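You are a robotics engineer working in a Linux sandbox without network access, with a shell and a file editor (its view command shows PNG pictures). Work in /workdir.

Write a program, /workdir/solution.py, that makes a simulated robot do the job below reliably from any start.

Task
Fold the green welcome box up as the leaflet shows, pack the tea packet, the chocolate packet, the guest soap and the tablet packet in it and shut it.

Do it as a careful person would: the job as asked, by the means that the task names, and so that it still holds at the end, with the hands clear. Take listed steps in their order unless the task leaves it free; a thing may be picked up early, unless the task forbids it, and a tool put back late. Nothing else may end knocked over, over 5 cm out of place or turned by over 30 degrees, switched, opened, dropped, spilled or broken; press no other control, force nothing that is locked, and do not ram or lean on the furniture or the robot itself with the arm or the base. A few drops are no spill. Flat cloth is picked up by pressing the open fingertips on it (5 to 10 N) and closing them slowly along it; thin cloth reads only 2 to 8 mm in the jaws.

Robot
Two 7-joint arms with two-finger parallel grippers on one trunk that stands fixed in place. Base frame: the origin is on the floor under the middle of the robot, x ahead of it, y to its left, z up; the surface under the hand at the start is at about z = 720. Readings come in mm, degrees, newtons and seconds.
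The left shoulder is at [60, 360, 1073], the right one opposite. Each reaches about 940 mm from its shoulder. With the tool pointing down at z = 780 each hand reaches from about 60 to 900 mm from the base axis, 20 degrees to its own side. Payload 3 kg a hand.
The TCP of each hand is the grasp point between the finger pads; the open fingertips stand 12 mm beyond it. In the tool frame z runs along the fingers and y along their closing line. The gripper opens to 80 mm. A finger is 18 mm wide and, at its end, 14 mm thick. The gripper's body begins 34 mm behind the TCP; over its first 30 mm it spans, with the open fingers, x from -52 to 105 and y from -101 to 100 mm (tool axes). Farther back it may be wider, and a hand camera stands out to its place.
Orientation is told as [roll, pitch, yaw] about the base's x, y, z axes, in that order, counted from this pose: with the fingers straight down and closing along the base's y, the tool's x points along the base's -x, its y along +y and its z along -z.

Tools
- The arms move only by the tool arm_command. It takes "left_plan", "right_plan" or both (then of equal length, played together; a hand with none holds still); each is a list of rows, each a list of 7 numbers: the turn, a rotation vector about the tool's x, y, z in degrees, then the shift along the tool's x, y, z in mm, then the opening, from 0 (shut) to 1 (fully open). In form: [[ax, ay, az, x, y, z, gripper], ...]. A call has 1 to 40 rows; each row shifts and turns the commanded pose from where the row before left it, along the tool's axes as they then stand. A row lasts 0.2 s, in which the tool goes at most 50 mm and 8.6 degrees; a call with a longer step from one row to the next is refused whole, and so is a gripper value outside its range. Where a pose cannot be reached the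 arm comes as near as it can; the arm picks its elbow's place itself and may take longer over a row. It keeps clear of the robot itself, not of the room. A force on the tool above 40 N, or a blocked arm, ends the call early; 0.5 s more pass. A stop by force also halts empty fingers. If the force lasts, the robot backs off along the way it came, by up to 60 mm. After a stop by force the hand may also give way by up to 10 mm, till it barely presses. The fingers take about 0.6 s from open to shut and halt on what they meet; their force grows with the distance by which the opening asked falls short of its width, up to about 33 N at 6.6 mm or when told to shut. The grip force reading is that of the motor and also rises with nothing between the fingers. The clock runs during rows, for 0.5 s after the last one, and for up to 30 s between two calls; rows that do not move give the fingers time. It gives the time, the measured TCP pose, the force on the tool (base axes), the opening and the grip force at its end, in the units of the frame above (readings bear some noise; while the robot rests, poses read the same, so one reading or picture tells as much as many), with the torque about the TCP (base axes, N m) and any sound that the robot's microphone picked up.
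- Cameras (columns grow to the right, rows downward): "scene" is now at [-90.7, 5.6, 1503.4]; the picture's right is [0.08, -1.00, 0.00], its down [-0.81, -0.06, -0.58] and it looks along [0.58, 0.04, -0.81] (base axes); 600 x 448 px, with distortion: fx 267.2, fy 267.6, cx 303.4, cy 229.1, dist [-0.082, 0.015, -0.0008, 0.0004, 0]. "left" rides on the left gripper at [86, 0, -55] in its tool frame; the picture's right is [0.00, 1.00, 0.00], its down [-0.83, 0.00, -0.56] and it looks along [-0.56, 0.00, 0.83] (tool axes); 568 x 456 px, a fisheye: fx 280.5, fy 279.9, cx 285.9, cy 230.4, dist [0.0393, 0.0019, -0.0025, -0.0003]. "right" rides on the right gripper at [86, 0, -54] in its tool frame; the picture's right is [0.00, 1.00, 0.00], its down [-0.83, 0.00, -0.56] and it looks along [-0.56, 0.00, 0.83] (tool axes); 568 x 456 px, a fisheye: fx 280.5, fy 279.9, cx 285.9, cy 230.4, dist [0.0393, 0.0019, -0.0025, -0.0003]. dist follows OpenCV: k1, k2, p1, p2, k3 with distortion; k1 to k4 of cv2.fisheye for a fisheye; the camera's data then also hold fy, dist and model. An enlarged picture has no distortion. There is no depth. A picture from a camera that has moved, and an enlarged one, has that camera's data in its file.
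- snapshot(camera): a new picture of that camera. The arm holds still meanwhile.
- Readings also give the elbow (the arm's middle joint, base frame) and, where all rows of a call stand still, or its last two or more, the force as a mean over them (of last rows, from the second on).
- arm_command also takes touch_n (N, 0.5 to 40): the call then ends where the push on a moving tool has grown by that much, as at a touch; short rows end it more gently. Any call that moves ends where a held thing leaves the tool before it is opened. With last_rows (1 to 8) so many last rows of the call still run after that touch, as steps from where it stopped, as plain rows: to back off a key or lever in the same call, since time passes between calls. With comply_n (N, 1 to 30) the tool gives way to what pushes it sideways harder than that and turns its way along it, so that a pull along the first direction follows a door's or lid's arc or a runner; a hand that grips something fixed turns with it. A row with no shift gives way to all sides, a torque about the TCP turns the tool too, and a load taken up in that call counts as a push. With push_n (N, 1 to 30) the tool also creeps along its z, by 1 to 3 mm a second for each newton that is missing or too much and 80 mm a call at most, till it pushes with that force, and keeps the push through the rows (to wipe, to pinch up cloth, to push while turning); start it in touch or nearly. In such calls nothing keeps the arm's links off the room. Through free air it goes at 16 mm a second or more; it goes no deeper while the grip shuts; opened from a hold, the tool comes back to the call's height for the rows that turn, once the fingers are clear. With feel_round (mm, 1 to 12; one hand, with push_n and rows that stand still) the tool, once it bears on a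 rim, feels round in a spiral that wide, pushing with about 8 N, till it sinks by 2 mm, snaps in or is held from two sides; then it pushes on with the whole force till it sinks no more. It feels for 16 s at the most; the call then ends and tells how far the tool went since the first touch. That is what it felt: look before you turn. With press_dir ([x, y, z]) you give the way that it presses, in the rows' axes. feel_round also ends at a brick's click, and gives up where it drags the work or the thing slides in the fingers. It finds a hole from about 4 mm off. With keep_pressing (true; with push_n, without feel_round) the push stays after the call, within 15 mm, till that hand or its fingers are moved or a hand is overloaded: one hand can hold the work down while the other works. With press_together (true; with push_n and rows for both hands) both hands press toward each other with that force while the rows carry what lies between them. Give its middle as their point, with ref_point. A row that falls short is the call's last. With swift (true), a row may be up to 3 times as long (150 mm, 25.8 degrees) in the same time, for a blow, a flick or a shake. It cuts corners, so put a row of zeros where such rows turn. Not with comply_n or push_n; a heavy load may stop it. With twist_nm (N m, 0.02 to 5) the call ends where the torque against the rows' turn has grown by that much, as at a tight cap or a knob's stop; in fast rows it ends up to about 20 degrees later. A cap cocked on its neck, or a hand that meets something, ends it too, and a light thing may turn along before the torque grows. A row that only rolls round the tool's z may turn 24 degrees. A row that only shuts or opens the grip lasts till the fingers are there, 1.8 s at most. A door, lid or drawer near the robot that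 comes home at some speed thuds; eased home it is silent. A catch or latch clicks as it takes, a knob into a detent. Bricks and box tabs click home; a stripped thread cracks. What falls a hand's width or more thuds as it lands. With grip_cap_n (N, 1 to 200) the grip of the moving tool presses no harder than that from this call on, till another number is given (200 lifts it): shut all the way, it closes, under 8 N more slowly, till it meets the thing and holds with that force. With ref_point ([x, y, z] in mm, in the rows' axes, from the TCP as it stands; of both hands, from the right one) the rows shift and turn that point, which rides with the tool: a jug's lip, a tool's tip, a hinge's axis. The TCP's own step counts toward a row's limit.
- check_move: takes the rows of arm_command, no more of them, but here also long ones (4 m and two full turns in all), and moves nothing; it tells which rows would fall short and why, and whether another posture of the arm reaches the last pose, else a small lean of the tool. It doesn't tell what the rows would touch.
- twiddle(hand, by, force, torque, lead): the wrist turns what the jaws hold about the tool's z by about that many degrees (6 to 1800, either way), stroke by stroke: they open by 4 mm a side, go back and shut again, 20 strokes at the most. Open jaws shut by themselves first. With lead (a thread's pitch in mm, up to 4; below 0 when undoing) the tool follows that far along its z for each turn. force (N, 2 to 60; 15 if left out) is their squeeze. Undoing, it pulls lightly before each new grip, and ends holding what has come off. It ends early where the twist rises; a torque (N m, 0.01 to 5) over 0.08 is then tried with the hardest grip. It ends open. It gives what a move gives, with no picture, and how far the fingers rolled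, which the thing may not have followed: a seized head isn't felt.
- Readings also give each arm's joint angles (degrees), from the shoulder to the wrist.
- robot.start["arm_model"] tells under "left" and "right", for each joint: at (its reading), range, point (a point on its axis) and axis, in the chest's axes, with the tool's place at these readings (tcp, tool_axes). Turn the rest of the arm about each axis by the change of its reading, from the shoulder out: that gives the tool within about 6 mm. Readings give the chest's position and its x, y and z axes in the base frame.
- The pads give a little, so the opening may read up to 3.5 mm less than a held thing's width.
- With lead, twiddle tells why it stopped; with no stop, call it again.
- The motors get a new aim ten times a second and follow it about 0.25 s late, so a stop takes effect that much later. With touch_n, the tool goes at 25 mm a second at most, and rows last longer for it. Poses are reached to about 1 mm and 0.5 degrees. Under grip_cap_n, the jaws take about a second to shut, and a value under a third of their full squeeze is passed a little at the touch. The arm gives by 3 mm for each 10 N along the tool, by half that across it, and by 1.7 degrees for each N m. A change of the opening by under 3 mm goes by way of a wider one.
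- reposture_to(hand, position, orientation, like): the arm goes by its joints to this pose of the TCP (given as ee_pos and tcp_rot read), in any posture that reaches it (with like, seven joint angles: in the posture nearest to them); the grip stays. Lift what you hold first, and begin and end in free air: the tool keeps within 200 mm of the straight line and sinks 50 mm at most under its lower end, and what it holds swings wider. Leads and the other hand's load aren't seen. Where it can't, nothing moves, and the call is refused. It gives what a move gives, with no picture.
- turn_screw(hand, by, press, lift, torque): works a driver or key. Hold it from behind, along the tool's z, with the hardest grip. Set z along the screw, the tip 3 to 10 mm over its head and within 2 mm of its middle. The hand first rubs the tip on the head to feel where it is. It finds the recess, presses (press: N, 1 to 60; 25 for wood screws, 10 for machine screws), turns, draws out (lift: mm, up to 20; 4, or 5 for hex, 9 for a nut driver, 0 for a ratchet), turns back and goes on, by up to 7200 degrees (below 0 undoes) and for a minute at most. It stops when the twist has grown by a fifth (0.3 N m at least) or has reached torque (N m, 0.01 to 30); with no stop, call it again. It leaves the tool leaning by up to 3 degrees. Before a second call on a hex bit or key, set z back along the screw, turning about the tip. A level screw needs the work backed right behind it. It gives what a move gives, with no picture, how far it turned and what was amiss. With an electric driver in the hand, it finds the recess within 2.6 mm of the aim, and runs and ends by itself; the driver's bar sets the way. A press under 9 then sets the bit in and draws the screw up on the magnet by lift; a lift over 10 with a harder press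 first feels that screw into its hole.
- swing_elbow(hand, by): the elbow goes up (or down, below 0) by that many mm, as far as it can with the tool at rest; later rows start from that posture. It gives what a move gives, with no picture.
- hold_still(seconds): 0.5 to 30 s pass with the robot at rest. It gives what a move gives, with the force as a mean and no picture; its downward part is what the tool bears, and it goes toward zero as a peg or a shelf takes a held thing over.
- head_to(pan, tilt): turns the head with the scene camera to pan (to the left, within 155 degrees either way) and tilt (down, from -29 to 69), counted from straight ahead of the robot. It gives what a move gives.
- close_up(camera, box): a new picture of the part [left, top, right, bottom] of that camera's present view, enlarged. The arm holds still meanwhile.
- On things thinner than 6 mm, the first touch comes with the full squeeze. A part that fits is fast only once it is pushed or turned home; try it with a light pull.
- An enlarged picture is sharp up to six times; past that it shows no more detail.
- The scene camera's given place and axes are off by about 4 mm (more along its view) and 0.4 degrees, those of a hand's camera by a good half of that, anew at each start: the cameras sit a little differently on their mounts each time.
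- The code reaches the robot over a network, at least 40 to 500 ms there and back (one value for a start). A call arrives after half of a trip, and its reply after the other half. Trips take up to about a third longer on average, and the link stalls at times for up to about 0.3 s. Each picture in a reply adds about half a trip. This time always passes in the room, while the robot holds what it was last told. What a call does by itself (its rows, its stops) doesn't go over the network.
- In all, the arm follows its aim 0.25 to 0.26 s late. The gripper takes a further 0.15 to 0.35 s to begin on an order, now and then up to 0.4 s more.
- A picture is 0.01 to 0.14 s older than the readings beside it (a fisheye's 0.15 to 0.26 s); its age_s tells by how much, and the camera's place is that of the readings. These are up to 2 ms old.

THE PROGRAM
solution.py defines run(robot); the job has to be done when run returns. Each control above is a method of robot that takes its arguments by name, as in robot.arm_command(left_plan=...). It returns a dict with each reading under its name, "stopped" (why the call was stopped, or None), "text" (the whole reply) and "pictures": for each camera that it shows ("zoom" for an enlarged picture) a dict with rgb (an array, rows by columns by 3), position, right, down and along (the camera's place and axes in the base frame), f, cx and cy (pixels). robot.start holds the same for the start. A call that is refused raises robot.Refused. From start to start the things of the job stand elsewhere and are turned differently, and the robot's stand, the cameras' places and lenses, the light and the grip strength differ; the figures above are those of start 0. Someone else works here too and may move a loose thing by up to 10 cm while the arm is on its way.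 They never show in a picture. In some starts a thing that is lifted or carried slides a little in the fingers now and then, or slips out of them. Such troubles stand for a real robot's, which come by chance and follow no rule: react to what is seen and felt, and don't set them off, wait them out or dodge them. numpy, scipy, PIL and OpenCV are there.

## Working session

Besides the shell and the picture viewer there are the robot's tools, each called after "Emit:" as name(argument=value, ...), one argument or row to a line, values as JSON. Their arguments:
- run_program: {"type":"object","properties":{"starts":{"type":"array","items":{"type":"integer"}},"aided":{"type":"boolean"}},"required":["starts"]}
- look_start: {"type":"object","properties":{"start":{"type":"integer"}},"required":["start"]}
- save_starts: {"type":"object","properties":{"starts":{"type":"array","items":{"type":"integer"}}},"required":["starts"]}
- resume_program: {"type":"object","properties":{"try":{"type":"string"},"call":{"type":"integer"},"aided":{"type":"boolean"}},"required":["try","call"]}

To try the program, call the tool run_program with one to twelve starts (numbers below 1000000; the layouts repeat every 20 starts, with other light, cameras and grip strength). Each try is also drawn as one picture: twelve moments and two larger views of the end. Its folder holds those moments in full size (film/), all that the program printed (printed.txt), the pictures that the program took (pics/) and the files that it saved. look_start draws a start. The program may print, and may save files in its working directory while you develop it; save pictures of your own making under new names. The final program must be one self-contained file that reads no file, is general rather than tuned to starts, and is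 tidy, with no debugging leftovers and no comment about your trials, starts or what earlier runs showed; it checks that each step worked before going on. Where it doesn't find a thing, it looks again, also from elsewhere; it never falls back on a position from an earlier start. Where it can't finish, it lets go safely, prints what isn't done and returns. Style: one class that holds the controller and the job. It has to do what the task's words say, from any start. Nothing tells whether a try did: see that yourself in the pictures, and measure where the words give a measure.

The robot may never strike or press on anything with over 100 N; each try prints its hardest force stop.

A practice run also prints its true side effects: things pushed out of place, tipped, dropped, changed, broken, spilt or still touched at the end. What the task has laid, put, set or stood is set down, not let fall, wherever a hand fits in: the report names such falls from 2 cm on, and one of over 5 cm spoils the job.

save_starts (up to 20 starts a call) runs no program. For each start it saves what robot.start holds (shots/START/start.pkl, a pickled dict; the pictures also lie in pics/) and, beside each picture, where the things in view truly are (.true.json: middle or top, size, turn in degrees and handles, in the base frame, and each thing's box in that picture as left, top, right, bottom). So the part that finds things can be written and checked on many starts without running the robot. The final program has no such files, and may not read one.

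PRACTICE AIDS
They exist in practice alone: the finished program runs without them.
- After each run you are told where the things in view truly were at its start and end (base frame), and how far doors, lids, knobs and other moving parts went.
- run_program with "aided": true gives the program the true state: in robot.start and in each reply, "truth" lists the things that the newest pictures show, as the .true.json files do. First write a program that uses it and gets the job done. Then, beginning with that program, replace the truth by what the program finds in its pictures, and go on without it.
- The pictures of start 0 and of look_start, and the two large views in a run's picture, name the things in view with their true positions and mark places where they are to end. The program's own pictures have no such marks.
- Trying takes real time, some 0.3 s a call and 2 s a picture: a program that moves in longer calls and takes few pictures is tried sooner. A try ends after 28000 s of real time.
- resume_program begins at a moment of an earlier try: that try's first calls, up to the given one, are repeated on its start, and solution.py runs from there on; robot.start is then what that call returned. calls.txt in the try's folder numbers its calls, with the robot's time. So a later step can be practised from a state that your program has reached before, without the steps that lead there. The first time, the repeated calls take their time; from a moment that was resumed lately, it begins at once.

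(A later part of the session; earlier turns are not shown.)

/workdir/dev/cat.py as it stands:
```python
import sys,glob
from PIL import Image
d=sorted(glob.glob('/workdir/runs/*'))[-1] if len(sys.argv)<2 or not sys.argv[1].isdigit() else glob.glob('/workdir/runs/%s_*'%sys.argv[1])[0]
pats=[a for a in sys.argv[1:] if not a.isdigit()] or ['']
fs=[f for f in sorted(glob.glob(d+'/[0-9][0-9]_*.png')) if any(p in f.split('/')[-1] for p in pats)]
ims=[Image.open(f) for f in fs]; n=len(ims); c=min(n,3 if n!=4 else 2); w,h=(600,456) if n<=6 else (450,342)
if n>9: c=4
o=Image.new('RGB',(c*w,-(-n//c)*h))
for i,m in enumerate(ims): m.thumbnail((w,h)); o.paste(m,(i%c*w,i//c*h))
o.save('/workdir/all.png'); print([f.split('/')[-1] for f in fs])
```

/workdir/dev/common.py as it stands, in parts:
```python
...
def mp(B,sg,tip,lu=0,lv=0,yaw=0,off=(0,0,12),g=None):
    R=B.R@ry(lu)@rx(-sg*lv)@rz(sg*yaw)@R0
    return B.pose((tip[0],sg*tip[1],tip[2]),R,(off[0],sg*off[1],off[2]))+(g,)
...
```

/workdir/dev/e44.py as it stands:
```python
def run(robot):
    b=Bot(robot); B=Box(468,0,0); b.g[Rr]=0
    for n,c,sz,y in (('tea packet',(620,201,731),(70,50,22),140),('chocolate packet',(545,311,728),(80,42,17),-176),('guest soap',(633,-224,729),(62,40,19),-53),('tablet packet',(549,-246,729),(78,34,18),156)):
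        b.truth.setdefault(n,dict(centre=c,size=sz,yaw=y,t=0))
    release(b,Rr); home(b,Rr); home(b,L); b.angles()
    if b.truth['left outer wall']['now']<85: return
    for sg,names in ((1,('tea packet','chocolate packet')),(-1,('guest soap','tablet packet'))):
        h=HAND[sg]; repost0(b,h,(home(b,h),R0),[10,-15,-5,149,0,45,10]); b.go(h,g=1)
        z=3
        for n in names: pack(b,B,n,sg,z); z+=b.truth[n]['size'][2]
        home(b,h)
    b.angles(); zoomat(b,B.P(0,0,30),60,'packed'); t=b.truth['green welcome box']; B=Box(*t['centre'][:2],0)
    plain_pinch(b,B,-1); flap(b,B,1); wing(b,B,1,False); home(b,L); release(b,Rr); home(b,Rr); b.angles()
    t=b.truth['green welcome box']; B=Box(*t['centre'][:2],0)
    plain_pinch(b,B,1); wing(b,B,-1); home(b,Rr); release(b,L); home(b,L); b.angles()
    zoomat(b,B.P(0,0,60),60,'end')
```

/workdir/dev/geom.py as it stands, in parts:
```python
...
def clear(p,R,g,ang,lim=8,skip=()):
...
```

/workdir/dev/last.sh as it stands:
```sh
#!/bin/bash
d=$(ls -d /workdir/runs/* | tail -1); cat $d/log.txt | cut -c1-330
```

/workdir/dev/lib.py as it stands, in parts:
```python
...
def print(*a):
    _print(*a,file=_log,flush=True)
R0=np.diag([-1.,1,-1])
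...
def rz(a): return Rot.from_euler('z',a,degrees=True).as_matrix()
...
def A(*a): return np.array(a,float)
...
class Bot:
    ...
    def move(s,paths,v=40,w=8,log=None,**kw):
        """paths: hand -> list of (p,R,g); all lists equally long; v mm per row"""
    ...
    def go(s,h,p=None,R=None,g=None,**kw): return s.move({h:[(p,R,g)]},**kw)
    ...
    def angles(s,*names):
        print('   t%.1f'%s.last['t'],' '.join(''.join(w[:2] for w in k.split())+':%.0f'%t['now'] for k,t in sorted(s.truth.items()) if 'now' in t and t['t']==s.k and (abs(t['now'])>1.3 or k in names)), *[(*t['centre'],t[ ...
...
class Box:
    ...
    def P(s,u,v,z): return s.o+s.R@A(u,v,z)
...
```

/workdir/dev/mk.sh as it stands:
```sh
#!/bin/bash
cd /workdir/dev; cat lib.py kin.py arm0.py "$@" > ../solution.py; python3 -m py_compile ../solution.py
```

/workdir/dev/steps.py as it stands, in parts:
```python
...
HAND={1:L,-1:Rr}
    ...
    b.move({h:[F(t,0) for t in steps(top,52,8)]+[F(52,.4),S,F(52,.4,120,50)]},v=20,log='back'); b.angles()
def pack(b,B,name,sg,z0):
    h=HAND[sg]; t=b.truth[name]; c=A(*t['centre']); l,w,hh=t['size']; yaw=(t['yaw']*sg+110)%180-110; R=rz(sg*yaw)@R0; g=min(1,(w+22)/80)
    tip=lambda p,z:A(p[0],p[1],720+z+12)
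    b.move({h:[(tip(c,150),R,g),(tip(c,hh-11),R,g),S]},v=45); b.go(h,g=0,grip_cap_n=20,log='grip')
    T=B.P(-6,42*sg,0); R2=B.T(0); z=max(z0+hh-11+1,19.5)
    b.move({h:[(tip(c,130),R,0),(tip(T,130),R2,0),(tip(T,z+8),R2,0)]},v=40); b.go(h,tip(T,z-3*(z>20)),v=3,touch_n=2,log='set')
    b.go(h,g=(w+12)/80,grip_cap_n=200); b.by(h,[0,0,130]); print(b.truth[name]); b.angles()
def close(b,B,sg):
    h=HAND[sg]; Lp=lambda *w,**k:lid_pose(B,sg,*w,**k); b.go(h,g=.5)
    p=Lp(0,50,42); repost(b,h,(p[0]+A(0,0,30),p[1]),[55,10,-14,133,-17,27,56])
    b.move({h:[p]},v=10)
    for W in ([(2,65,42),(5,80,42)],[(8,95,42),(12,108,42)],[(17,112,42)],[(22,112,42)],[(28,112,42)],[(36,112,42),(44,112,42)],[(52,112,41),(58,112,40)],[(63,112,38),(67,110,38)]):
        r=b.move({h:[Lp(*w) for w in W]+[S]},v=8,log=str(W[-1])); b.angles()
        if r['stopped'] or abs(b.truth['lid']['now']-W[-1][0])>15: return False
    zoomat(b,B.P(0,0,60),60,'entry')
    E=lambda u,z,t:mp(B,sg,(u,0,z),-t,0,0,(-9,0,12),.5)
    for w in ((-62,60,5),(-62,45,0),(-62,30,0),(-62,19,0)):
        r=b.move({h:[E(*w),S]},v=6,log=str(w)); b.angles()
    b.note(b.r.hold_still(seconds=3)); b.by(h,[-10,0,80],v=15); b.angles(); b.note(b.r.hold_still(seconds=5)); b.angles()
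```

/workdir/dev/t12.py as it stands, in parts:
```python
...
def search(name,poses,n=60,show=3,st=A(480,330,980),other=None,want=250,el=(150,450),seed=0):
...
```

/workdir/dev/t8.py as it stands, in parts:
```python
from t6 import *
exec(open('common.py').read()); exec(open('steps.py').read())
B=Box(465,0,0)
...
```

```bash
cd /workdir/dev; for f in e19 e20 e23 e31 e39 e41 e42; do echo "## $f"; cat $f.py; done; cat ../runs/068_start0/log.txt | cut -c1-220 | tail -40
```

```text
## e19
def run(robot):
    b=Bot(robot); B=Box(365.04,24.62,1.42); H,P=Rr,L
    Z=lambda n:(zoomat(b,B.P(0,0,20),75,n))
    b.by(P,[-3,0,8],v=4)
    T=B.T(-90); off=(0,14,12); v=24; N=10
    b.move({P:[B.pose((-119,v,4),T,off)+(0,),S]}); b.sync(P); r=b.by(P,[0,0,-8],v=.8,touch_n=1.5); z0=b.meas(P)[0][2]
    press(b,H,B,26,(-5,0))
    b.by(P,B.R@A(2,0,0.3),v=1); pd=list(T.T@B.R@A(1,0,0))
    b.move({P:[S]*5},push_n=N,press_dir=pd,log='push'); b.angles()
    p0=b.cmd[P][0].copy()
    b.move({P:[(p0+B.R@A(58.5*(1-cos(a)),0,58.5*sin(a)),None,None) for a in steps(0,24,3)]},push_n=N,press_dir=pd,log='lift'); b.angles(); print(b.F(H))
    b.move({P:[(p0+B.R@A(-7,0,12),None,None),S]},v=8,log='back'); b.angles(); b.sync(P)
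    b.move({P:[(p0+B.R@A(-4,0,1.5),None,None),(p0+B.R@A(-1,0,1.5),None,None),S]},v=8,log='re'); b.angles(); b.sync(P)
    b.move({P:[S]*4},push_n=8,press_dir=pd,log='push'); b.angles()
    p0=b.cmd[P][0].copy()
    b.move({P:[(p0+B.R@A(58.5*(cos(7)-cos(a)),0,58.5*(sin(a)-sin(7))),None,None) for a in steps(7,45,4)]},push_n=8,press_dir=pd,log='lift2'); b.angles(); print(b.F(H))
    T=B.T(0,pitch=1); off=(-9,0,12)
    b.move({P:[B.pose((-126,v,22),B.T(-90),(0,14,12))+(None,),B.pose((-122,0,12),T,off)+(.3,),S]},v=15,log='re'); b.angles(); b.sync(P)
    if b.truth['front wall']['now']<16: return
    def pt(a):
        al=np.interp(a,[25,70],[0,25]); Ta=B.T(0,pitch=-al)
        w=lambda r:A(-56.5-r*cos(a)-1.5*sin(a),0,1.5+r*sin(a)-1.5*cos(a))
        tip=w(45) if a>90-al else w(58.5)+13.5*A(sin(al),0,-cos(al))
        tip[2]=max(tip[2],3)
        return B.pose(tip,Ta,off)+(None,)
    a0=24
    for a,wait in ((65,0),(90,8),(107,0)):
        b.move({P:[pt(t) for t in steps(a0,a,6)]},v=8,log=''); still(b,P,4,f'to{a}'); b.angles()
        if wait: b.note(robot.hold_still(seconds=wait)); still(b,P,4); b.angles()
        a0=a-35
        b.move({P:[pt(t) for t in steps(a,a0,11)]},v=10); b.angles()
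    b.note(robot.hold_still(seconds=3)); b.angles(); joints(b)
## e20
def run(robot):
    b=Bot(robot); B=Box(365.04,24.62,1.42); H,P=Rr,L
    off=(-9,0,12)
    def pt(a):
        al=np.interp(a,[15,60],[0,25]); Ta=B.T(0,pitch=-al)
        w=lambda r:A(-56.5-r*cos(a)-1.5*sin(a),0,1.5+r*sin(a)-1.5*cos(a))
        tip=w(45) if a>90-al else w(58.5)+13.5*A(sin(al),0,-cos(al))
        tip[2]=max(tip[2],3)
        return B.pose(tip,Ta,off)+(None,)
    b.move({P:[B.pose((-118,0,4),B.T(0),off)+(None,)]},v=8)
    a0=15
    for a,wait,back in ((65,0,20),(90,8,40),(110,0,45),(125,0,50)):
        r=b.move({P:[pt(t) for t in steps(a0,a,6)]},v=8,log=''); still(b,P,4,f'to{a}'); b.angles()
        if r['stopped']: break
        if wait: b.note(robot.hold_still(seconds=wait)); still(b,P,4); b.angles()
        a0=back
        b.move({P:[pt(t) for t in steps(a,a0,11)]},v=10); still(b,P,3); b.angles()
    b.note(robot.hold_still(seconds=3)); b.angles(); joints(b)
## e23
def run(robot):
    b=Bot(robot); B=Box(374,23.3,-.5); H,P=Rr,L
    b.by(P,[-50,0,15],v=10); b.by(P,[0,0,60]); b.sync(P); b.angles()
    b.by(H,[0,0,14],v=5); b.sync(H)
    TH=B.T(yaw=90,roll=20); oH=(9,0,12)
    b.move({H:[B.pose((0,-190,12),TH,oH)+(1,)],P:[B.pose((270,-30,100),B.T(0),(9,0,12))+(.55,)]}); b.sync(H); b.sync(P)
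    ls=(59,109.5,52.4); rel=lambda a:A(.82,.2)*min(a,16)
    ed=lambda a:chain(a,rel(a),ls)
    path=[(220.9-ed(a)[0][0],ed(a)[0][1]) for a in np.arange(0,16.1,1.)]
    p2,pose,rho=edge_lift(b,P,B,(277.4,-22),(-1,0),B.T(0),-1,2.8,24,path,between=lambda:hold(b,H,B,(0,-190),TH,oH,n=27,want=(2,0)),W=60)
    a1=np.interp(24,[q[1] for q in path],np.arange(0,16.1,1.)); q=B.R.T@(p2-B.o); u0=q[0]-ed(a1)[0][0]; print('a1',a1,'u0',u0)
    def pt(a):
        (u,z),th=ed(a); d=A(cos(th),0,sin(th)); tip=A(u0+u,q[1],z)
        ov=np.interp(a,[a1,35,45,70],[24-q[2],11,11,20])
        tip=tip+(A(0,0,-ov) if th<90 else -ov*d)
        return pose(B.P(*tip),np.interp(a,[50,80],[rho,0]))
    a0=a1
    for a in (12,20,30,45,70,110,130,136):
        r=b.move({P:[pt(t) for t in steps(a0,a,2 if a<50 else 4)]},v=15,log=f'to{a}'); b.angles(); a0=a
        if r['stopped']: return
    b.note(robot.hold_still(seconds=3)); b.angles()
    b.move({P:[pt(t) for t in steps(136,60,6)]},v=30,log='back'); b.angles(); b.by(P,[0,0,40]); b.angles(); joints(b)
## e31
def run(robot):
    b=Bot(robot); B=Box(373,23.3,-.5); H,P=Rr,L
    b.by(P,[0,0,25]); b.by(P,[-40,250,0]); b.sync(P)
    unpress(b,H)
    b.move({H:[mp(B,-1,(0,200,110),0,20,-90,(9,0,12),1),pinch_pose(B,-1,85,100,.6)]},log='H'); b.sync(H)
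    b.move({H:[pinch_pose(B,-1,85,24,.6)]},v=15); b.go(H,g=0,log='pinch'); b.angles()
    B=Box(465,0,0)
    b.move({H:[pinch_pose(B,-1,85,24,0),S]},v=15,log='shift'); b.sync(H); b.move({H:[pinch_pose(B,-1,85,24,0),S]},v=15,log='shift'); b.angles()
    b.go(H,g=.6); b.move({H:[pinch_pose(B,-1,85,100,.6),mp(B,-1,(-30,180,110),0,10,-90,g=1)]}); b.angles(); b.sync(H)
    side_hold(b,B,-1); ears(b,B,1); unpress(b,H); b.by(H,[0,-20,90]); b.sync(H)
    side_hold(b,B,1); ears(b,B,-1); unpress(b,P); b.by(P,[0,20,90]); b.angles()
## e39
def run(robot):
    b=Bot(robot); B=Box(465,-1.7,0); sg=-1; P=Rr; H=L
    release(b,Rr); b.by(Rr,[0,-120,60]); b.by(L,[0,0,120])
    r=wall_pinch(b,B,1); side_lift(b,B,-1); b.by(P,[0,-20,80])
    down=lambda:list(b.cmd[H][1].T@A(0,0,-1))
    b.move({H:[S]*3},push_n=3,press_dir=down())
    b.move({H:[wall_pose(B,1,84,r,0),S]},v=3,w=4,log='swing'); b.angles()
    b.go(P,g=0); repost(b,P,mp(B,sg,(60,200,260)),[20,15,10,130,0,40,20])
    b.move({P:[mp(B,sg,(160,50,260)),mp(B,sg,(160,50,190))]}); b.move({P:[mp(B,sg,(54,50,195)),S]},v=15); b.angles()
    b.move({H:[wall_pose(B,1,91.5,r,0),S,S]},v=3,w=3,log='swing'); b.angles(); print(b.last['left_wrist_torque'])
    press(b,H,B,16,(0,0)); b.angles(); print(b.last['left_wrist_torque'])
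    b.move({P:[mp(B,sg,(100,50,195))]},v=8); b.angles(); b.move({P:[mp(B,sg,(110,50,260)),mp(B,sg,(0,200,260))]}); b.angles()
    if b.truth['back wall']['now']>85: roll(b,B,sg)
    zoomat(b,B.P(0,0,30),60,'end')
## e41
def run(robot):
    b=Bot(robot); B=Box(465.3,-1,0); sg=-1; P=Rr; H=L
    release(b,H)
    r,v=wall_pinch(b,B,1,76); t=b.truth['green welcome box']['centre']; dy=t[1]-B.o[1]; B=Box(465.3,t[1],0); v-=dy
    brace(b,B,1,r,v)
    if b.truth['back wall']['now']>85: roll3(b,B,sg)
    zoomat(b,B.P(0,0,30),60,'end')
## e42
def run(robot):
    b=Bot(robot); B=Box(468,0,0)
    release(b,L); b.by(L,[0,60,100]); b.go(L,A(400,250,980),rz(100)@b.cmd[L][1]); b.go(L,A(420,400,1040)); joints(b)
    repost0(b,L,(A(420,400,1040),R0),[0,-20,0,150,0,50,0]); b.angles()
    plain_pinch(b,B,-1)
    roll4(b,B,1,33)
    if b.truth['left outer wall']['now']>85: wing(b,B,1)
    zoomat(b,B.P(0,0,30),60,'end')
   t444.2 bawa:90 frwa:91 lebaea:85 lefrea:86 leouwa:35 lewato:8 riinwa:100 riouwa:90 riwato:80 tufl:1 (468.0, 0.0, 721.0, -90.0, 0)
repost right [-40.0, -15.8, 36.8, 147.1, 39.4, 54.7, -120.2] [-0.3 -0.3 -0.1] 
   J [-13.9, 19.5, 52.2, 150.8, 34.1, 4.8, -88.9] [-11.  18.  50. 150.  39.   6. -92.] elbow [223.6, -333.0, 1352.7]
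   t456.9 bawa:90 frwa:91 lebaea:85 lefrea:86 leouwa:35 lewato:8 riinwa:100 riouwa:90 riwato:80 tufl:1 (468.0, 0.0, 721.0, -90.0, 0)
t458.1 pinch r [411.  -66.1 764.4] err[-0.5  0.4 -0.2] 0.1d F[ 0.2  0.3 -0.3] g3.1 
   t458.1 bawa:90 frwa:91 lebaea:85 lefrea:86 leouwa:35 lewato:8 riinwa:99 riouwa:90 riwato:80 tufl:1 (467.0, 1.0, 722.0, -90.0, 1)
t459.3 press r [411.3 -66.  764.3] err[0. 0. 0.] 0.0d F[-1.9 -2.4 11.8] g3.1 
   t459.3 bawa:90 frwa:91 lebaea:85 lefrea:86 leouwa:35 lewato:8 riinwa:99 riouwa:90 riwato:80 tufl:1 (467.0, 1.0, 722.0, -90.0, 0)
repost left [-32.4, -14.9, 30.1, 147.5, 35.4, 52.5, -26.8] [-0.4  0.6 -0.1] 
   J [-23.9, 19.4, 35.9, 151.5, 43.2, 12.2, -32.4] [-25.  20.  37. 151.  41.  12. -31.] elbow [232.2, 383.4, 1349.7]
t473.1 W8 l [459.8  81.7 797.4] err[1.8 0.5 2.2] 0.1d F[0.7 2.2 1.7] g48.5 
   t473.1 bawa:90 frwa:90 lebaea:90 lefrea:90 leinwa:10 leouwa:90 lewato:66 riinwa:99 riouwa:90 riwato:80 tufl:1 (469.0, 1.0, 722.0, -90.0, 0)
t474.9 W11 l [461.2  81.6 764.8] err[ 3.2 -0.1  3.2] 0.2d F[-0.1  2.   4.7] g38.5 
   t474.9 bawa:90 frwa:90 lebaea:90 lefrea:90 leinwa:33 leouwa:90 lewato:99 riinwa:99 riouwa:90 riwato:80 tufl:1 (469.0, 1.0, 721.0, -90.0, 0)
t476.7 down l [461.4  87.8 757.5] err[0. 0. 0.] 0.0d F[0.7 0.8 1.8] g22.8 stopped in row 5 (left hand): the held thing left the tool; the commanded pose is now the 
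   t476.7 bawa:90 frwa:90 lebaea:90 lefrea:90 leinwa:60 leouwa:90 lewato:99 riinwa:99 riouwa:90 riwato:80 tufl:1 (469.0, 0.0, 722.0, -90.0, 0)
t479.2 rock0 l [459.3  94.6 758.6] err[1.3 3.3 1.6] 0.5d F[1.4 8.1 5.7] g9.2 
   t479.2 bawa:88 frwa:90 lebaea:90 lefrea:90 leinwa:102 leouwa:90 lewato:79 riinwa:99 riouwa:90 riwato:80 (468.0, 0.0, 721.0, -89.0, 0)
t480.4 cap l [459.2  94.6 758.6] err[ 1.2 -0.6  0. ] 0.2d F[3.9 9.4 7. ] g9.1 
   t480.4 bawa:88 frwa:90 lebaea:90 lefrea:90 leinwa:102 leouwa:90 lewato:79 riinwa:99 riouwa:90 riwato:80 (468.0, 0.0, 721.0, -90.0, 0)
t483.0 palm l [459.3  94.4 747.8] err[0. 0. 0.] 0.0d F[-1.1 11.  26.2] g9.1  heard: click, click
   t483.0 bawa:88 frwa:90 lebaea:90 lefrea:90 leinwa:93 leouwa:90 lewato:87 riinwa:99 riouwa:90 riwato:80 (468.0, 0.0, 721.0, -90.0, 0)
   t485.6 bawa:88 frwa:90 lebaea:90 lefrea:90 leinwa:92 leouwa:90 lewato:88 riinwa:99 riouwa:90 riwato:80 (468.0, 0.0, 721.0, -90.0, 0)
   t486.6 bawa:88 frwa:90 lebaea:90 lefrea:90 leinwa:92 leouwa:90 lewato:88 riinwa:99 riouwa:90 riwato:80 (468.0, 0.0, 722.0, -90.0, 0)
repost left [14.4, 0.3, -32.5, 141.5, 59.1, 78.8, -143.1] [ 0.3  0.1 -0.1] 
   J [21.9, 22.6, -18.8, 134.4, 84.7, 69.1, -153.6] [  16.   22.  -13.  134.   84.   67. -153.] elbow [250.1, 311.8, 1335.3]
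t501.3 e20 l [493.9 137.  834.4] err[0.3 0.8 0.7] 0.3d F[2.4 1.  0.5] g40.8 
   t501.3 bawa:89 frwa:90 lebaea:90 lefrea:90 leinwa:92 leliwi:12 leouwa:90 lewato:88 li:6 riinwa:99 riouwa:90 riwato:80 (468.0, 1.0, 722.0, -90.0, 0)
t502.5 e40 l [481.2 130.4 834.1] err[-0.3  1.5  0.4] 0.4d F[2.1 3.3 0.5] g40.8 
   t502.5 bawa:91 frwa:90 lebaea:90 lefrea:90 leinwa:92 leliwi:21 leouwa:90 lewato:88 li:7 riinwa:99 riouwa:90 riwato:80 (468.0, 1.0, 722.0, -90.0, 1)
t503.8 e60 l [471.  119.2 834. ] err[-0.8  1.8  0.3] 0.2d F[1.  1.9 0.1] g40.9 
   t503.8 bawa:91 frwa:91 lebaea:90 lefrea:90 leinwa:92 leliwi:44 leouwa:90 lewato:88 li:7 riinwa:99 riouwa:90 riwato:80 (468.0, 1.0, 723.0, -90.0, 2)
t505.0 e80 l [465.6 104.9 835. ] err[-0.4  1.4  1.3] 0.1d F[ 1.6  2.6 -0.4] g40.8 
   t505.0 bawa:91 frwa:91 lebaea:90 lefrea:90 leinwa:92 leliwi:74 leouwa:90 lewato:88 li:4 riinwa:99 riouwa:90 riwato:80 (469.0, 0.0, 723.0, -90.0, 2)
t506.7 e110 l [465.6  81.1 835. ] err[0.9 0.8 1.3] 0.3d F[-0.5  2.3  0.2] g40.7 
   t506.7 bawa:91 frwa:91 lebaea:90 lefrea:90 leinwa:92 leliwi:113 leouwa:90 lewato:88 li:2 riinwa:99 riouwa:90 riwato:80 (469.0, 0.0, 723.0, -90.0, 1)
t508.1 e134 l [467.   67.7 834.7] err[0.7 1.9 1. ] 0.5d F[0.5 2.6 0.4] g40.7 
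   t508.1 bawa:91 frwa:91 lebaea:90 lefrea:90 leinwa:92 leliwi:133 leouwa:90 lewato:88 li:2 riinwa:99 riouwa:90 riwato:80 (471.0, -1.0, 723.0, -91.0, 1)
   t515.1 bawa:91 frwa:91 lebaea:90 lefrea:90 leinwa:92 leliwi:76 leouwa:90 lewato:88 riinwa:99 riouwa:90 riwato:80 (470.0, 0.0, 723.0, -91.0, 1)
   t516.3 bawa:91 frwa:91 lebaea:90 lefrea:90 leinwa:92 leliwi:76 leouwa:90 lewato:88 riinwa:99 riouwa:90 riwato:80 (469.0, 0.0, 723.0, -90.0, 1)
```

```bash
cd /workdir/dev; python3 - <<'E'
s=open('steps.py').read()
i=s.index('def pack('); j=s.index('def close(')
new='''def boxok(b,B):
    t=b.truth['green welcome box']
    if np.linalg.norm(A(*t['centre'][:2])-B.o[:2])>6: raise RuntimeError('box moved')
def pack(b,B,name,sg,z0):
    h=HAND[sg]; t=b.truth[name]; c=A(*t['centre']); l,w,hh=t['size']; yaw=(t['yaw']*sg+110)%180-110; R=rz(sg*yaw)@R0; g=min(1,(w+22)/80)
    tip=lambda p,z:A(p[0],p[1],720+z+12)
    via=B.P(-30,300*sg,0)
    b.move({h:[(tip(via,150),None,None),(tip(c,150),R,g),(tip(c,hh-11),R,g),S]},v=45); b.go(h,g=0,grip_cap_n=20,log='grip')
    T=B.P(-6,42*sg,0); R2=B.T(0); z=max(z0+hh-11+1,19.5)
    b.move({h:[(tip(c,130),R,0),(tip(via,130),R2,0),(tip(B.P(-20,42*sg,0),130),R2,0),(tip(T,100),R2,0),(tip(T,z+8),R2,0)]},v=40); b.go(h,tip(T,z-3*(z>20)),v=3,touch_n=2,log='set')
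    b.go(h,g=(w+12)/80,grip_cap_n=200); b.move({h:[(tip(T,80),R2,None),(tip(B.P(-25,42*sg,0),130),R2,None)]}); print(b.truth[name]); b.angles(); boxok(b,B)
'''
open('steps.py','w').write(s[:i]+new+s[j:])
E
./mk.sh common.py steps.py e44.py && echo OK
```

```text
OK
```

Emit:
resume_program(
  try="068_start0",
  call=243,
  aided=true,
)

```text
start 0: the program crashed; ended at 515 s after 13 calls; force stops 2, the hardest at 46 N; side effects: none; picture: runs/071_start0/film.png
truly, at the start (base frame, mm): green welcome box middle [365.0, 25.0, 721.0], turned -89.0 degrees; tea packet middle [620.0, 201.0, 731.0], turned 140.0 degrees; green welcome box inside top [369.0, 25.0, 723.0], turned -89.0 degrees; chocolate packet middle [545.0, 311.0, 728.0], turned -176.0 degrees; guest soap middle [633.0, -224.0, 729.0], turned -53.0 degrees; tablet packet middle [533.0, -238.0, 729.0], turned 161.0 degrees; green welcome box right lid wing middle [539.0, -80.0, 721.0], turned to 0.0 degrees (shut 90.0, open 0.0); green welcome box right back ear middle [453.0, -93.0, 721.0], turned to 0.0 degrees (shut 90.0, open 0.0); welcome box leaflet middle [800.0, -64.0, 853.0], turned -91.0 degrees; green welcome box right inner wall middle [370.0, -169.0, 721.0], turned to 0.0 degrees (shut 90.0, open 0.0); green welcome box left back ear middle [447.0, 147.0, 721.0], turned to 0.0 degrees (shut 90.0, open 0.0); green welcome box right wall top middle [369.0, -136.0, 721.0], turned to 0.0 degrees (shut 90.0, open 0.0); green welcome box left lid wing middle [533.0, 138.0, 721.0], turned to 0.0 degrees (shut 90.0, open 0.0); green welcome box left inner wall middle [360.0, 218.0, 721.0], turned to 0.0 degrees (shut 90.0, open 0.0); green welcome box left wall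 top middle [361.0, 185.0, 721.0], turned to 0.0 degrees (shut 90.0, open 0.0); green welcome box right outer wall middle [368.0, -103.0, 721.0], turned to -0.0 degrees (shut 90.0, open 0.0)
truly, at the end (base frame, mm): green welcome box middle [466.0, 9.0, 721.0], turned -91.0 degrees; tea packet middle [461.0, 47.0, 734.0], turned 180.0 degrees; green welcome box inside top [470.0, 9.0, 723.0], turned -91.0 degrees; chocolate packet middle [545.0, 311.0, 728.0], turned -176.0 degrees; guest soap middle [633.0, -224.0, 729.0], turned -53.0 degrees; tablet packet middle [549.0, -246.0, 729.0], turned 156.0 degrees; green welcome box lid middle [523.0, 8.0, 835.0], turned to 0.8 degrees (shut 90.0, open 0.0); green welcome box left wall top middle [467.0, 104.0, 781.0], turned to 86.2 degrees (shut 90.0, open 0.0); green welcome box tuck flap middle [522.0, 8.0, 916.0], turned to 1.4 degrees (shut 90.0, open 0.0); green welcome box left lid wing middle [525.0, 117.0, 836.0], turned to -1.2 degrees (shut 90.0, open 0.0); green welcome box front wall middle [410.0, 9.0, 751.0], turned to 90.3 degrees (shut 90.0, open 0.0); green welcome box left inner wall middle [467.0, 100.0, 752.0], turned to 93.1 degrees (shut 90.0, open 0.0); green welcome box left front ear middle [436.0, 104.0, 750.0], turned to 89.5 degrees (shut 90.0, open 0.0); green welcome box left outer wall middle [467.0, 107.0, 751.0], turned to 89.5 degrees (shut 90.0, open 0.0); green welcome box left back ear middle [499.0, 103.0, 750.0], turned to 89.5 degrees (shut 90.0, open 0.0); green welcome box back wall middle [523.0, 8.0, 751.0], turned to 89.5 degrees (shut 90.0, open 0.0)
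truly, parts that move: green welcome box right lid wing turns from 90 (shut) to 0 (open) degrees: 0 at the start, 0 to 0.1 on the way, 0.1 at the end; green welcome box right back ear turns from 90 (shut) to 0 (open) degrees: 0 at the start, -4.5 to 133.9 on the way, 89.5 at the end; green welcome box right inner wall turns from 90 (shut) to 0 (open) degrees: 0 at the start, 0 to 96.9 on the way, 96.7 at the end; green welcome box left back ear turns from 90 (shut) to 0 (open) degrees: 0 at the start, -1.2 to 131.4 on the way, 89.5 at the end; green welcome box right wall top turns from 90 (shut) to 0 (open) degrees: 0 at the start, -0.8 to 99.5 on the way, 82.6 at the end; green welcome box left lid wing turns from 90 (shut) to 0 (open) degrees: 0 at the start, -1.2 to 0 on the way, -1.2 at the end; green welcome box left inner wall turns from 90 (shut) to 0 (open) degrees: 0 at the start, 0 to 107.4 on the way, 93.1 at the end; green welcome box left wall top turns from 90 (shut) to 0 (open) degrees: 0 at the start, -0.6 to 99.3 on the way, 86.2 at the end
Traceback (most recent call last):
  File "solution.py", line 397, in run
    for n in names: pack(b,B,n,sg,z); z+=b.truth[n]['size'][2]
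                    ~~~~^^^^^^^^^^^^
  File "solution.py", line 375, in pack
    b.go(h,g=(w+12)/80,grip_cap_n=200); b.move({h:[(tip(T,80),R2,None),(tip(B.P(-25,42*sg,0),130),R2,None)]}); print(b.truth[name]); b.angles(); boxok(b,B)
                                                                                                                                                 ~~~~~^^^^^
  File "solution.py", line 367, in boxok
    if np.linalg.norm(A(*t['centre'][:2])-B.o[:2])>6: raise RuntimeError('box moved')
                                                      ^^^^^^^^^^^^^^^^^^^^^^^^^^^^^^^
RuntimeError: box moved
```

```bash
cd /workdir/dev; ./last.sh
```

```text
   t493.8 lebaea:90 lefrea:90 leinwa:93 leouwa:90 lewato:86 rifrea:90 riinwa:97 riouwa:90 riwato:83 (468.0, 1.0, 721.0, -90.0, 0)
   t498.9 lebaea:90 leinwa:93 leouwa:90 lewato:86 ribaea:90 riinwa:97 riouwa:90 riwato:83 (468.0, 1.0, 721.0, -90.0, 0)
repost left [14.9, -14.4, -10.9, 149.1, -3.8, 45.0, 7.0] [ 0.5 -0.4  0.3] 
t506.9 grip l [619.1 201.5 743.3] err[-0.9  0.5  0.3] 0.4d F[0.7 0.4 0.7] g48.8 
t512.7 set l [459.9  42.4 752. ] err[-2.1  0.4  0.5] 0.4d F[ 0.4 -0.9 -0.4] g48.8 
{'name': 'tea packet', 'centre': [461.0, 47.0, 734.0], 'size': [70.0, 50.0, 22.0], 'yaw': 180.0, 'tilt': 0, 'foot_top_z': [723.0, 745.0], 't': 14}
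   t515.4 bawa:90 frwa:90 lebaea:90 lefrea:90 leinwa:93 leouwa:90 lewato:86 tufl:1 (466.0, 9.0, 721.0, -91.0, 0)
```

```bash
cd /workdir/dev; python3 - <<'E'
s=open('steps.py').read()
s=s.replace("T=B.P(-6,42*sg,0); R2","V=58-w/2; T=B.P(-3,V*sg,0); R2").replace("B.P(-20,42*sg,0)","B.P(-20,V*sg,0)").replace("B.P(-25,42*sg,0)","B.P(-25,V*sg,0)").replace("g=(w+12)/80,grip_cap_n=200","g=(w+6)/80,grip_cap_n=200")
open('steps.py','w').write(s)
E
./mk.sh common.py steps.py e44.py && echo OK
```

```text
OK
```

Emit:
resume_program(
  try="068_start0",
  call=243,
  aided=true,
)

```text
start 0: the program ran to its end; ended at 663 s after 84 calls; force stops 2, the hardest at 45 N; side effects: none; picture: runs/072_start0/film.png
truly, at the start (base frame, mm): green welcome box middle [365.0, 25.0, 721.0], turned -89.0 degrees; tea packet middle [620.0, 201.0, 731.0], turned 140.0 degrees; green welcome box inside top [369.0, 25.0, 723.0], turned -89.0 degrees; chocolate packet middle [545.0, 311.0, 728.0], turned -176.0 degrees; guest soap middle [633.0, -224.0, 729.0], turned -53.0 degrees; tablet packet middle [533.0, -238.0, 729.0], turned 161.0 degrees; green welcome box right lid wing middle [539.0, -80.0, 721.0], turned to 0.0 degrees (shut 90.0, open 0.0); green welcome box right back ear middle [453.0, -93.0, 721.0], turned to 0.0 degrees (shut 90.0, open 0.0); welcome box leaflet middle [800.0, -64.0, 853.0], turned -91.0 degrees; green welcome box right inner wall middle [370.0, -169.0, 721.0], turned to 0.0 degrees (shut 90.0, open 0.0); green welcome box left back ear middle [447.0, 147.0, 721.0], turned to 0.0 degrees (shut 90.0, open 0.0); green welcome box right wall top middle [369.0, -136.0, 721.0], turned to 0.0 degrees (shut 90.0, open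 0.0); green welcome box left lid wing middle [533.0, 138.0, 721.0], turned to 0.0 degrees (shut 90.0, open 0.0); green welcome box left inner wall middle [360.0, 218.0, 721.0], turned to 0.0 degrees (shut 90.0, open 0.0); green welcome box left wall top middle [361.0, 185.0, 721.0], turned to 0.0 degrees (shut 90.0, open 0.0); green welcome box right outer wall middle [368.0, -103.0, 721.0], turned to -0.0 degrees (shut 90.0, open 0.0)
truly, at the end (base frame, mm): green welcome box middle [499.0, 26.0, 721.0], turned -111.0 degrees; tea packet middle [507.0, 62.0, 734.0], turned 159.0 degrees; green welcome box inside top [502.0, 25.0, 723.0], turned -111.0 degrees; chocolate packet middle [511.0, 63.0, 753.0], turned 158.0 degrees; guest soap middle [482.0, -6.0, 732.0], turned -18.0 degrees; tablet packet middle [486.0, -8.0, 751.0], turned 160.0 degrees; green welcome box left lid wing middle [555.0, 106.0, 831.0], turned to 70.9 degrees (shut 90.0, open 0.0); green welcome box right lid wing middle [494.0, -87.0, 834.0], turned to 17.9 degrees (shut 90.0, open 0.0); green welcome box left wall top middle [533.0, 115.0, 780.0], turned to 93.7 degrees (shut 90.0, open 0.0); green welcome box left outer wall middle [535.0, 118.0, 751.0], turned to 89.6 degrees (shut 90.0, open 0.0); green welcome box tuck flap middle [508.0, 23.0, 901.0], turned to 46.2 degrees (shut 90.0, open 0.0); green welcome box left inner wall middle [532.0, 112.0, 751.0], turned to 85.6 degrees (shut 90.0, open 0.0); green welcome box right wall top middle [464.0, -62.0, 781.0], turned to 86.0 degrees (shut 90.0, open 0.0); green welcome box right back ear middle [493.0, -73.0, 749.0], turned to 89.5 degrees (shut 90.0, open 0.0); green welcome box right outer wall middle [463.0, -65.0,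 751.0], turned to 89.5 degrees (shut 90.0, open 0.0); green welcome box right inner wall middle [466.0, -59.0, 752.0], turned to 93.3 degrees (shut 90.0, open 0.0)
truly, parts that move: green welcome box right lid wing turns from 90 (shut) to 0 (open) degrees: 0 at the start, 0 to 31.1 on the way, 17.9 at the end; green welcome box right back ear turns from 90 (shut) to 0 (open) degrees: 0 at the start, 0 to 89.5 on the way, 89.5 at the end; green welcome box right inner wall turns from 90 (shut) to 0 (open) degrees: 0 at the start, 0 to 96.7 on the way, 93.3 at the end; green welcome box left back ear turns from 90 (shut) to 0 (open) degrees: 0 at the start, 0 to 0 on the way, 0 at the end; green welcome box right wall top turns from 90 (shut) to 0 (open) degrees: 0 at the start, 0 to 86 on the way, 86 at the end; green welcome box left lid wing turns from 90 (shut) to 0 (open) degrees: 0 at the start, -1.2 to 130.2 on the way, 70.9 at the end; green welcome box left inner wall turns from 90 (shut) to 0 (open) degrees: 0 at the start, 0 to 93.1 on the way, 85.6 at the end; green welcome box left wall top turns from 90 (shut) to 0 (open) degrees: 0 at the start, 0 to 95 on the way, 93.7 at the end
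```

```bash
cd /workdir/dev; ./last.sh; python3 cat.py
```

```text
   t494.2 bawa:90 frwa:90 leinwa:93 leouwa:90 lewato:86 ribaea:90 riinwa:97 riouwa:90 riwato:83 (467.0, 1.0, 721.0, -90.0, 0)
   t499.2 bawa:90 leinwa:93 leouwa:90 lewato:86 ribaea:90 riinwa:97 riouwa:90 riwato:83 tufl:1 (467.0, 1.0, 721.0, -90.0, 0)
repost left [14.1, -14.5, -10.2, 149.2, -3.5, 44.8, 6.8] [ 0.   0.  -0.3] 
t507.9 grip l [619.5 201.1 743.4] err[-0.5  0.1  0.4] 0.4d F[ 0.2  0.7 -0.3] g48.6 
t513.7 set l [463.6  33.2 752.4] err[-1.4  0.2  0.9] 0.4d F[ 0.1 -0.5 -0.2] g48.6 
{'name': 'tea packet', 'centre': [464.0, 33.0, 734.0], 'size': [70.0, 50.0, 22.0], 'yaw': -180.0, 'tilt': 0, 'foot_top_z': [723.0, 745.0], 't': 14}
   t516.5 bawa:90 frwa:90 leinwa:93 leouwa:90 lewato:86 riinwa:97 riouwa:90 riwato:83 tufl:1 (467.0, 1.0, 721.0, -90.0, 0)
t521.8 grip l [543.3 309.  738.2] err[-1.7 -2.   0.2] 0.3d F[ 0.1 -0.7  0. ] g41.3 
t527.6 set l [463.   37.3 763.3] err[0. 0. 0.] 0.0d F[ 0.  -0.8  0.9] g41.3 stopped in row 4 (left hand): F changed by as much as was asked; the c
{'name': 'chocolate packet', 'centre': [465.0, 37.0, 753.0], 'size': [80.0, 42.0, 17.0], 'yaw': 180.0, 'tilt': 0, 'foot_top_z': [745.0, 762.0], 't': 20}
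   t530.6 bawa:90 frwa:90 leinwa:93 leouwa:90 lewato:86 riinwa:97 riouwa:90 riwato:83 tufl:1 (467.0, 1.0, 721.0, -90.0, 0)
repost right [12.4, -14.4, -8.4, 149.1, -2.9, 45.0, 6.1] [0.  0.  0.1] 
t543.5 grip r [ 633.5 -226.   740.3] err[ 0.5 -2.   0.3] 0.4d F[-0.2 -0.1 -0.9] g39.6 
t549.6 set r [465.7 -38.7 751. ] err[ 0.7 -0.7 -0.5] 0.6d F[-1.  -0.2 -0.7] g39.6 
{'centre': (633, -224, 729), 'size': (62, 40, 19), 'yaw': -53, 't': 0}
   t552.3 bawa:90 frwa:90 leinwa:93 lewato:86 ribaea:90 riinwa:97 riouwa:90 riwato:83 tufl:1 (467.0, 0.0, 721.0, -90.0, 0)
t557.6 grip r [ 549.7 -245.9  736.3] err[ 0.7  0.1 -2.7] 0.4d F[-0.8 -0.5 -0.1] g33.7 
t563.8 set r [465.5 -41.4 758.4] err[0. 0. 0.] 0.0d F[-0.2 -0.3  0.3] g33.7 stopped in row 4 (right hand): F changed by as much as was asked; the 
{'centre': (549, -246, 729), 'size': (78, 34, 18), 'yaw': 156, 't': 0}
   t566.6 bawa:90 frwa:90 leinwa:93 lewato:86 ribaea:90 riinwa:97 riouwa:90 riwato:83 tufl:1 (467.0, 0.0, 721.0, -90.0, 0)
   t568.8 bawa:90 leinwa:93 leouwa:90 lewato:86 ribaea:90 riinwa:97 riouwa:90 riwato:83 tufl:1 (467.0, 0.0, 721.0, -90.0, 0)
repost right [-40.0, -15.4, 36.7, 146.8, 39.3, 54.9, -120.2] [ 0.6 -0.2 -0.3] 
   J [-13.5, 19.0, 52.4, 151.0, 35.2, 4.6, -89.3] [-11.  18.  50. 150.  39.   6. -92.] elbow [220.1, -330.8, 1354.8]
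   t579.3 bawa:90 frwa:90 leinwa:93 lewato:86 ribaea:90 riinwa:97 riouwa:90 riwato:83 (467.0, 0.0, 721.0, -90.0, 0)
t580.5 pinch r [413.1 -66.7 768.6] err[ 2.6 -0.2  4. ] 0.3d F[ 1.3 -0.6 12.5] g2.7 
   t580.5 bawa:90 frwa:90 leinwa:93 lewato:86 ribaea:90 riinwa:97 riouwa:90 riwato:83 (470.0, 0.0, 722.0, -90.0, 0)
t581.8 press r [413.1 -66.6 768.6] err[0. 0. 0.] 0.0d F[ 0.7 -3.  15.6] g2.7 
   t581.8 bawa:90 frwa:90 leinwa:93 lewato:86 ribaea:90 riinwa:97 riouwa:90 riwato:83 (470.0, 0.0, 722.0, -90.0, 0)
repost left [8.5, 0.0, -26.7, 141.7, 59.1, 78.6, 37.0] [-0.3 -0.3  0.6] 
   J [21.7, 8.8, -11.3, 136.9, 82.1, 62.7, 39.3] [ 24.   9. -13. 137.  83.  63.  39.] elbow [186.8, 325.9, 1371.9]
t590.8 pinch l [521.5  73.8 927.3] err[-2.   0.2 -1.3] 0.2d F[0.5 0.5 0.4] g2.6 
   t590.8 bawa:90 frwa:90 li:3 ribaea:90 riinwa:97 riouwa:90 riwato:83 tufl:-2 (469.0, 0.0, 722.0, -90.0, 0)
t594.5 flap l [485.   73.6 886.9] err[-0.   0.   0.3] 0.2d F[-0.3  2.5  4.5] g2.6 
   t594.5 bawa:89 frwa:90 lewato:86 li:3 ribaea:90 riinwa:97 riouwa:90 riwato:83 tufl:92 (470.0, 0.0, 721.0, -90.0, 0)
t597.7 back l [480.1 130.3 924.5] err[ 0.4 -0.3  0.2] 0.3d F[ 0.8 -0.3  0.2] g31.7 
   t597.7 bawa:89 frwa:90 ribaea:90 riinwa:97 riouwa:90 riwato:83 tufl:47 (470.0, 0.0, 721.0, -90.0, 0)
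t606.3 wing l [464.3  67.8 834. ] err[-1.   2.   0.3] 0.5d F[ 0.8  2.1 -0.1] g39.7 
   t606.3 frwa:90 leinwa:93 leliwi:130 leouwa:90 lewato:86 li:2 ribaea:90 riinwa:96 riouwa:90 riwato:83 (470.0, -1.0, 722.0, -90.0, 0)
   t613.2 bawa:91 frwa:90 leliwi:74 leouwa:90 lewato:86 ribaea:90 riinwa:96 riouwa:90 riwato:83 (470.0, -1.0, 721.0, -90.0, 0)
   t619.1 bawa:91 frwa:90 lewato:86 ribaea:90 riinwa:96 riouwa:90 riwato:83 tufl:47 (468.0, 0.0, 721.0, -90.0, 0)
   t621.1 leinwa:93 leliwi:74 leouwa:90 lewato:86 ribaea:90 riinwa:96 riouwa:90 riwato:83 tufl:47 (468.0, 0.0, 721.0, -90.0, 0)
repost left [-39.0, -15.7, 35.9, 147.2, 39.4, 54.5, -120.2] [ 0.1 -0.2  0.5] 
   J [-13.1, 19.3, 52.1, 151.0, 34.4, 3.4, -88.6] [-11.  18.  50. 150.  39.   6. -92.] elbow [223.0, 333.6, 1354.6]
t630.4  l [413.1  64.7 813.1] err[0. 0. 0.] 0.0d F[ 0.9  0.7 -1.2] g35.5 stopped in row 4 (left hand): F passed its limit at 43 N (the readings
   t632.1 bawa:88 frwa:90 leinwa:84 leliwi:74 leouwa:90 lewato:95 li:9 riinwa:96 riouwa:90 riwato:83 (508.0, -19.0, 722.0, -97.0, 0)
t633.3 pinch l [410.3  68.7 765.1] err[-1.2  2.2  0.5] 1.0d F[-0.1 -0.1 -0.1] g0.0 
   t633.3 bawa:88 frwa:90 leinwa:84 leliwi:74 leouwa:90 lewato:95 li:9 riinwa:96 riouwa:90 riwato:83 (508.0, -19.0, 722.0, -97.0, 0)
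t634.6 press l [410.8  65.7 752.9] err[0. 0. 0.] 0.0d F[-0.6  0.6  1.7] g0.0 
   t634.6 bawa:88 frwa:90 leinwa:84 leliwi:74 leouwa:90 lewato:95 li:9 riinwa:96 riouwa:90 riwato:83 (508.0, -19.0, 721.0, -97.0, 0)
repost right [-3.1, 0.0, -14.9, 141.7, 58.9, 78.4, 37.1] [-0.6  0.7  0. ] 
   J [6.6, 21.9, -3.1, 134.3, 81.7, 64.1, 26.6] [ 19.  22. -16. 134.  84.  68.  26.] elbow [254.9, -342.5, 1333.7]
t646.8 wing r [ 467.7 -105.4  836.8] err[0. 0. 0.] 0.0d F[-0.3 -1.9  1.8] g45.5 stopped in row 14 (right hand): F passed its limit at 45 N (the readin
   t646.8 frwa:90 leinwa:85 leouwa:90 lewato:94 li:14 ribaea:90 riinwa:95 riliwi:31 riouwa:90 riwato:84 (486.0, -2.0, 721.0, -111.0, 0)
   t653.8 bawa:91 frwa:90 leinwa:86 leouwa:90 lewato:94 li:12 riinwa:93 riliwi:18 riouwa:90 riwato:86 (490.0, 27.0, 721.0, -112.0, 0)
   t659.7 bawa:91 frwa:90 leinwa:86 leliwi:71 leouwa:90 lewato:94 li:11 riinwa:93 riwato:86 tufl:46 (499.0, 26.0, 721.0, -111.0, 0)
   t662.9 leinwa:86 leliwi:71 leouwa:90 lewato:94 ribaea:90 riinwa:93 riliwi:18 riouwa:90 riwato:86 tufl:46 (499.0, 26.0, 721.0, -111.0, 0)
['01_packed.png', '02_end.png']
```

```bash
cd /workdir/dev; cat ../runs/072_start0/calls.txt | cut -c1-90 | tail -42; cat > t14.py <<'E'
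exec(open('t12.py').read())
from geom import clear
ang=dict(front=90,back=90,oL=90,tL=90,iL=90,oR=90,tR=90,iR=90,feL=90,feR=90,beL=90,beR=90,wL=74,wR=0,flap=55)
B0=Box(0,0,0)
for u in (-35,-42):
  for lv in (35,45):
    p=mp(B0,1,(u,95,63),0,lv,-90,(9,0,12),0)
    print(u,lv,clear(*p,ang,15),clear(*p,dict(ang,wL=0),15))
o=search('rim',[mp(B,1,(-40,95,120),0,42,-90,(9,0,12)),mp(B,1,(-40,95,63),0,42,-90,(9,0,12))])
E
python3 t14.py
```

```text
286 580.5 s arm_command
287 581.8 s arm_command
288 583.6 s arm_command
289 585.9 s reposture_to
290 587.8 s arm_command
291 589.4 s arm_command
292 590.8 s arm_command
293 594.5 s arm_command
294 597.7 s arm_command
295 598.8 s arm_command
296 600.8 s arm_command
297 602.4 s arm_command
298 606.3 s arm_command
299 609.9 s hold_still
300 612.1 s arm_command
301 613.2 s arm_command
302 614.8 s arm_command
303 616.0 s arm_command
304 617.3 s arm_command
305 619.1 s arm_command
306 621.1 s arm_command
307 622.5 s arm_command
308 627.1 s reposture_to
309 629.1 s arm_command
310 630.4 s arm_command
311 632.1 s arm_command
312 633.3 s arm_command
313 634.6 s arm_command
314 635.6 s arm_command
315 640.2 s reposture_to
316 641.8 s arm_command
317 643.5 s arm_command
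318 646.8 s arm_command
319 650.4 s hold_still
320 652.6 s arm_command
321 653.8 s arm_command
322 655.4 s arm_command
323 656.6 s arm_command
324 657.9 s arm_command
325 659.7 s arm_command
326 662.9 s arm_command
327 663.0 s close_up
-35 35 {'body/lid': 0.3, 'body/wL': -9.8, 'tip+/feL': 4.5, 'tip+/oL': 2.6, 'tip+/tL': 1.0, 'tip+/iL': 2.4, 'tip-/front': 6.6, 'tip-/feL': 4.5, 'tip-/oL': 2.6, 'tip-/tL': 1.0, 'tip-/iL': 2.4} {'body/lid': 0.3, 'body/wL': -11.0, 'tip+/feL': 4.5, 'tip+/oL': 2.6, 'tip+/tL': 1.0, 'tip+/iL': 2.4, 'tip-/front': 6.6, 'tip-/feL': 4.5, 'tip-/oL': 2.6, 'tip-/tL': 1.0, 'tip-/iL': 2.4}
-35 45 {'body/lid': 11.0, 'body/wL': -2.0, 'tip+/feL': 4.5, 'tip+/oL': 2.5, 'tip+/tL': 1.0, 'tip+/iL': 2.6, 'tip-/front': 6.6, 'tip-/feL': 4.5, 'tip-/oL': 2.5, 'tip-/tL': 1.0, 'tip-/iL': 2.6} {'body/lid': 11.0, 'body/wL': -11.0, 'tip+/feL': 4.5, 'tip+/oL': 2.5, 'tip+/tL': 1.0, 'tip+/iL': 2.6, 'tip-/front': 6.6, 'tip-/feL': 4.5, 'tip-/oL': 2.5, 'tip-/tL': 1.0, 'tip-/iL': 2.6}
-42 35 {'body/lid': 0.3, 'body/wL': -9.8, 'tip+/front': 13.3, 'tip+/feL': 4.5, 'tip+/oL': 2.6, 'tip+/tL': 1.0, 'tip+/iL': 2.4, 'tip-/front': 1.7, 'tip-/feL': 4.5, 'tip-/oL': 2.6, 'tip-/tL': 0.9, 'tip-/iL': 2.4} {'body/lid': 0.3, 'body/wL': -4.0, 'tip+/front': 13.3, 'tip+/feL': 4.5, 'tip+/oL': 2.6, 'tip+/tL': 1.0, 'tip+/iL': 2.4, 'tip-/front': 1.7, 'tip-/feL': 4.5, 'tip-/oL': 2.6, 'tip-/tL': 0.9, 'tip-/iL': 2.4}
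-42 45 {'body/lid': 11.0, 'body/wL': -2.0, 'tip+/front': 13.3, 'tip+/feL': 4.5, 'tip+/oL': 2.5, 'tip+/tL': 1.0, 'tip+/iL': 2.6, 'tip-/front': 1.7, 'tip-/feL': 4.5, 'tip-/oL': 2.5, 'tip-/tL': 0.9, 'tip-/iL': 2.6} {'body/lid': 11.0, 'body/wL': -4.0, 'tip+/front': 13.3, 'tip+/feL': 4.5, 'tip+/oL': 2.5, 'tip+/tL': 1.0, 'tip+/iL': 2.6, 'tip-/front': 1.7, 'tip-/feL': 4.5, 'tip-/oL': 2.5, 'tip-/tL': 0.9, 'tip-/iL': 2.6}
rim
  m 26/21 step 1.9 elb 258..392 gap 999 [  40.    9.  -10.  148.   91.   37. -143.] [  39.   19.   -9.  144.  100.   39. -153.] [  19.   -9.  -29.  146.   44.   59. -128.] [ 385.  177. 1004.]
  m 26/21 step 1.9 elb 275..381 gap 999 [  28.    8.    2.  148.   90.   35. -143.] [  27.   19.    2.  144.   98.   36. -154.] [   7.   -8.  -18.  145.   46.   61. -129.] [ 386.  176. 1005.]
  m 26/22 step 2.0 elb 289..373 gap 999 [  18.    9.   12.  148.   89.   34. -143.] [  18.   19.   11.  144.   97.   33. -154.] [  -2.   -8.   -8.  145.   47.   62. -130.] [ 387.  176. 1005.]
```

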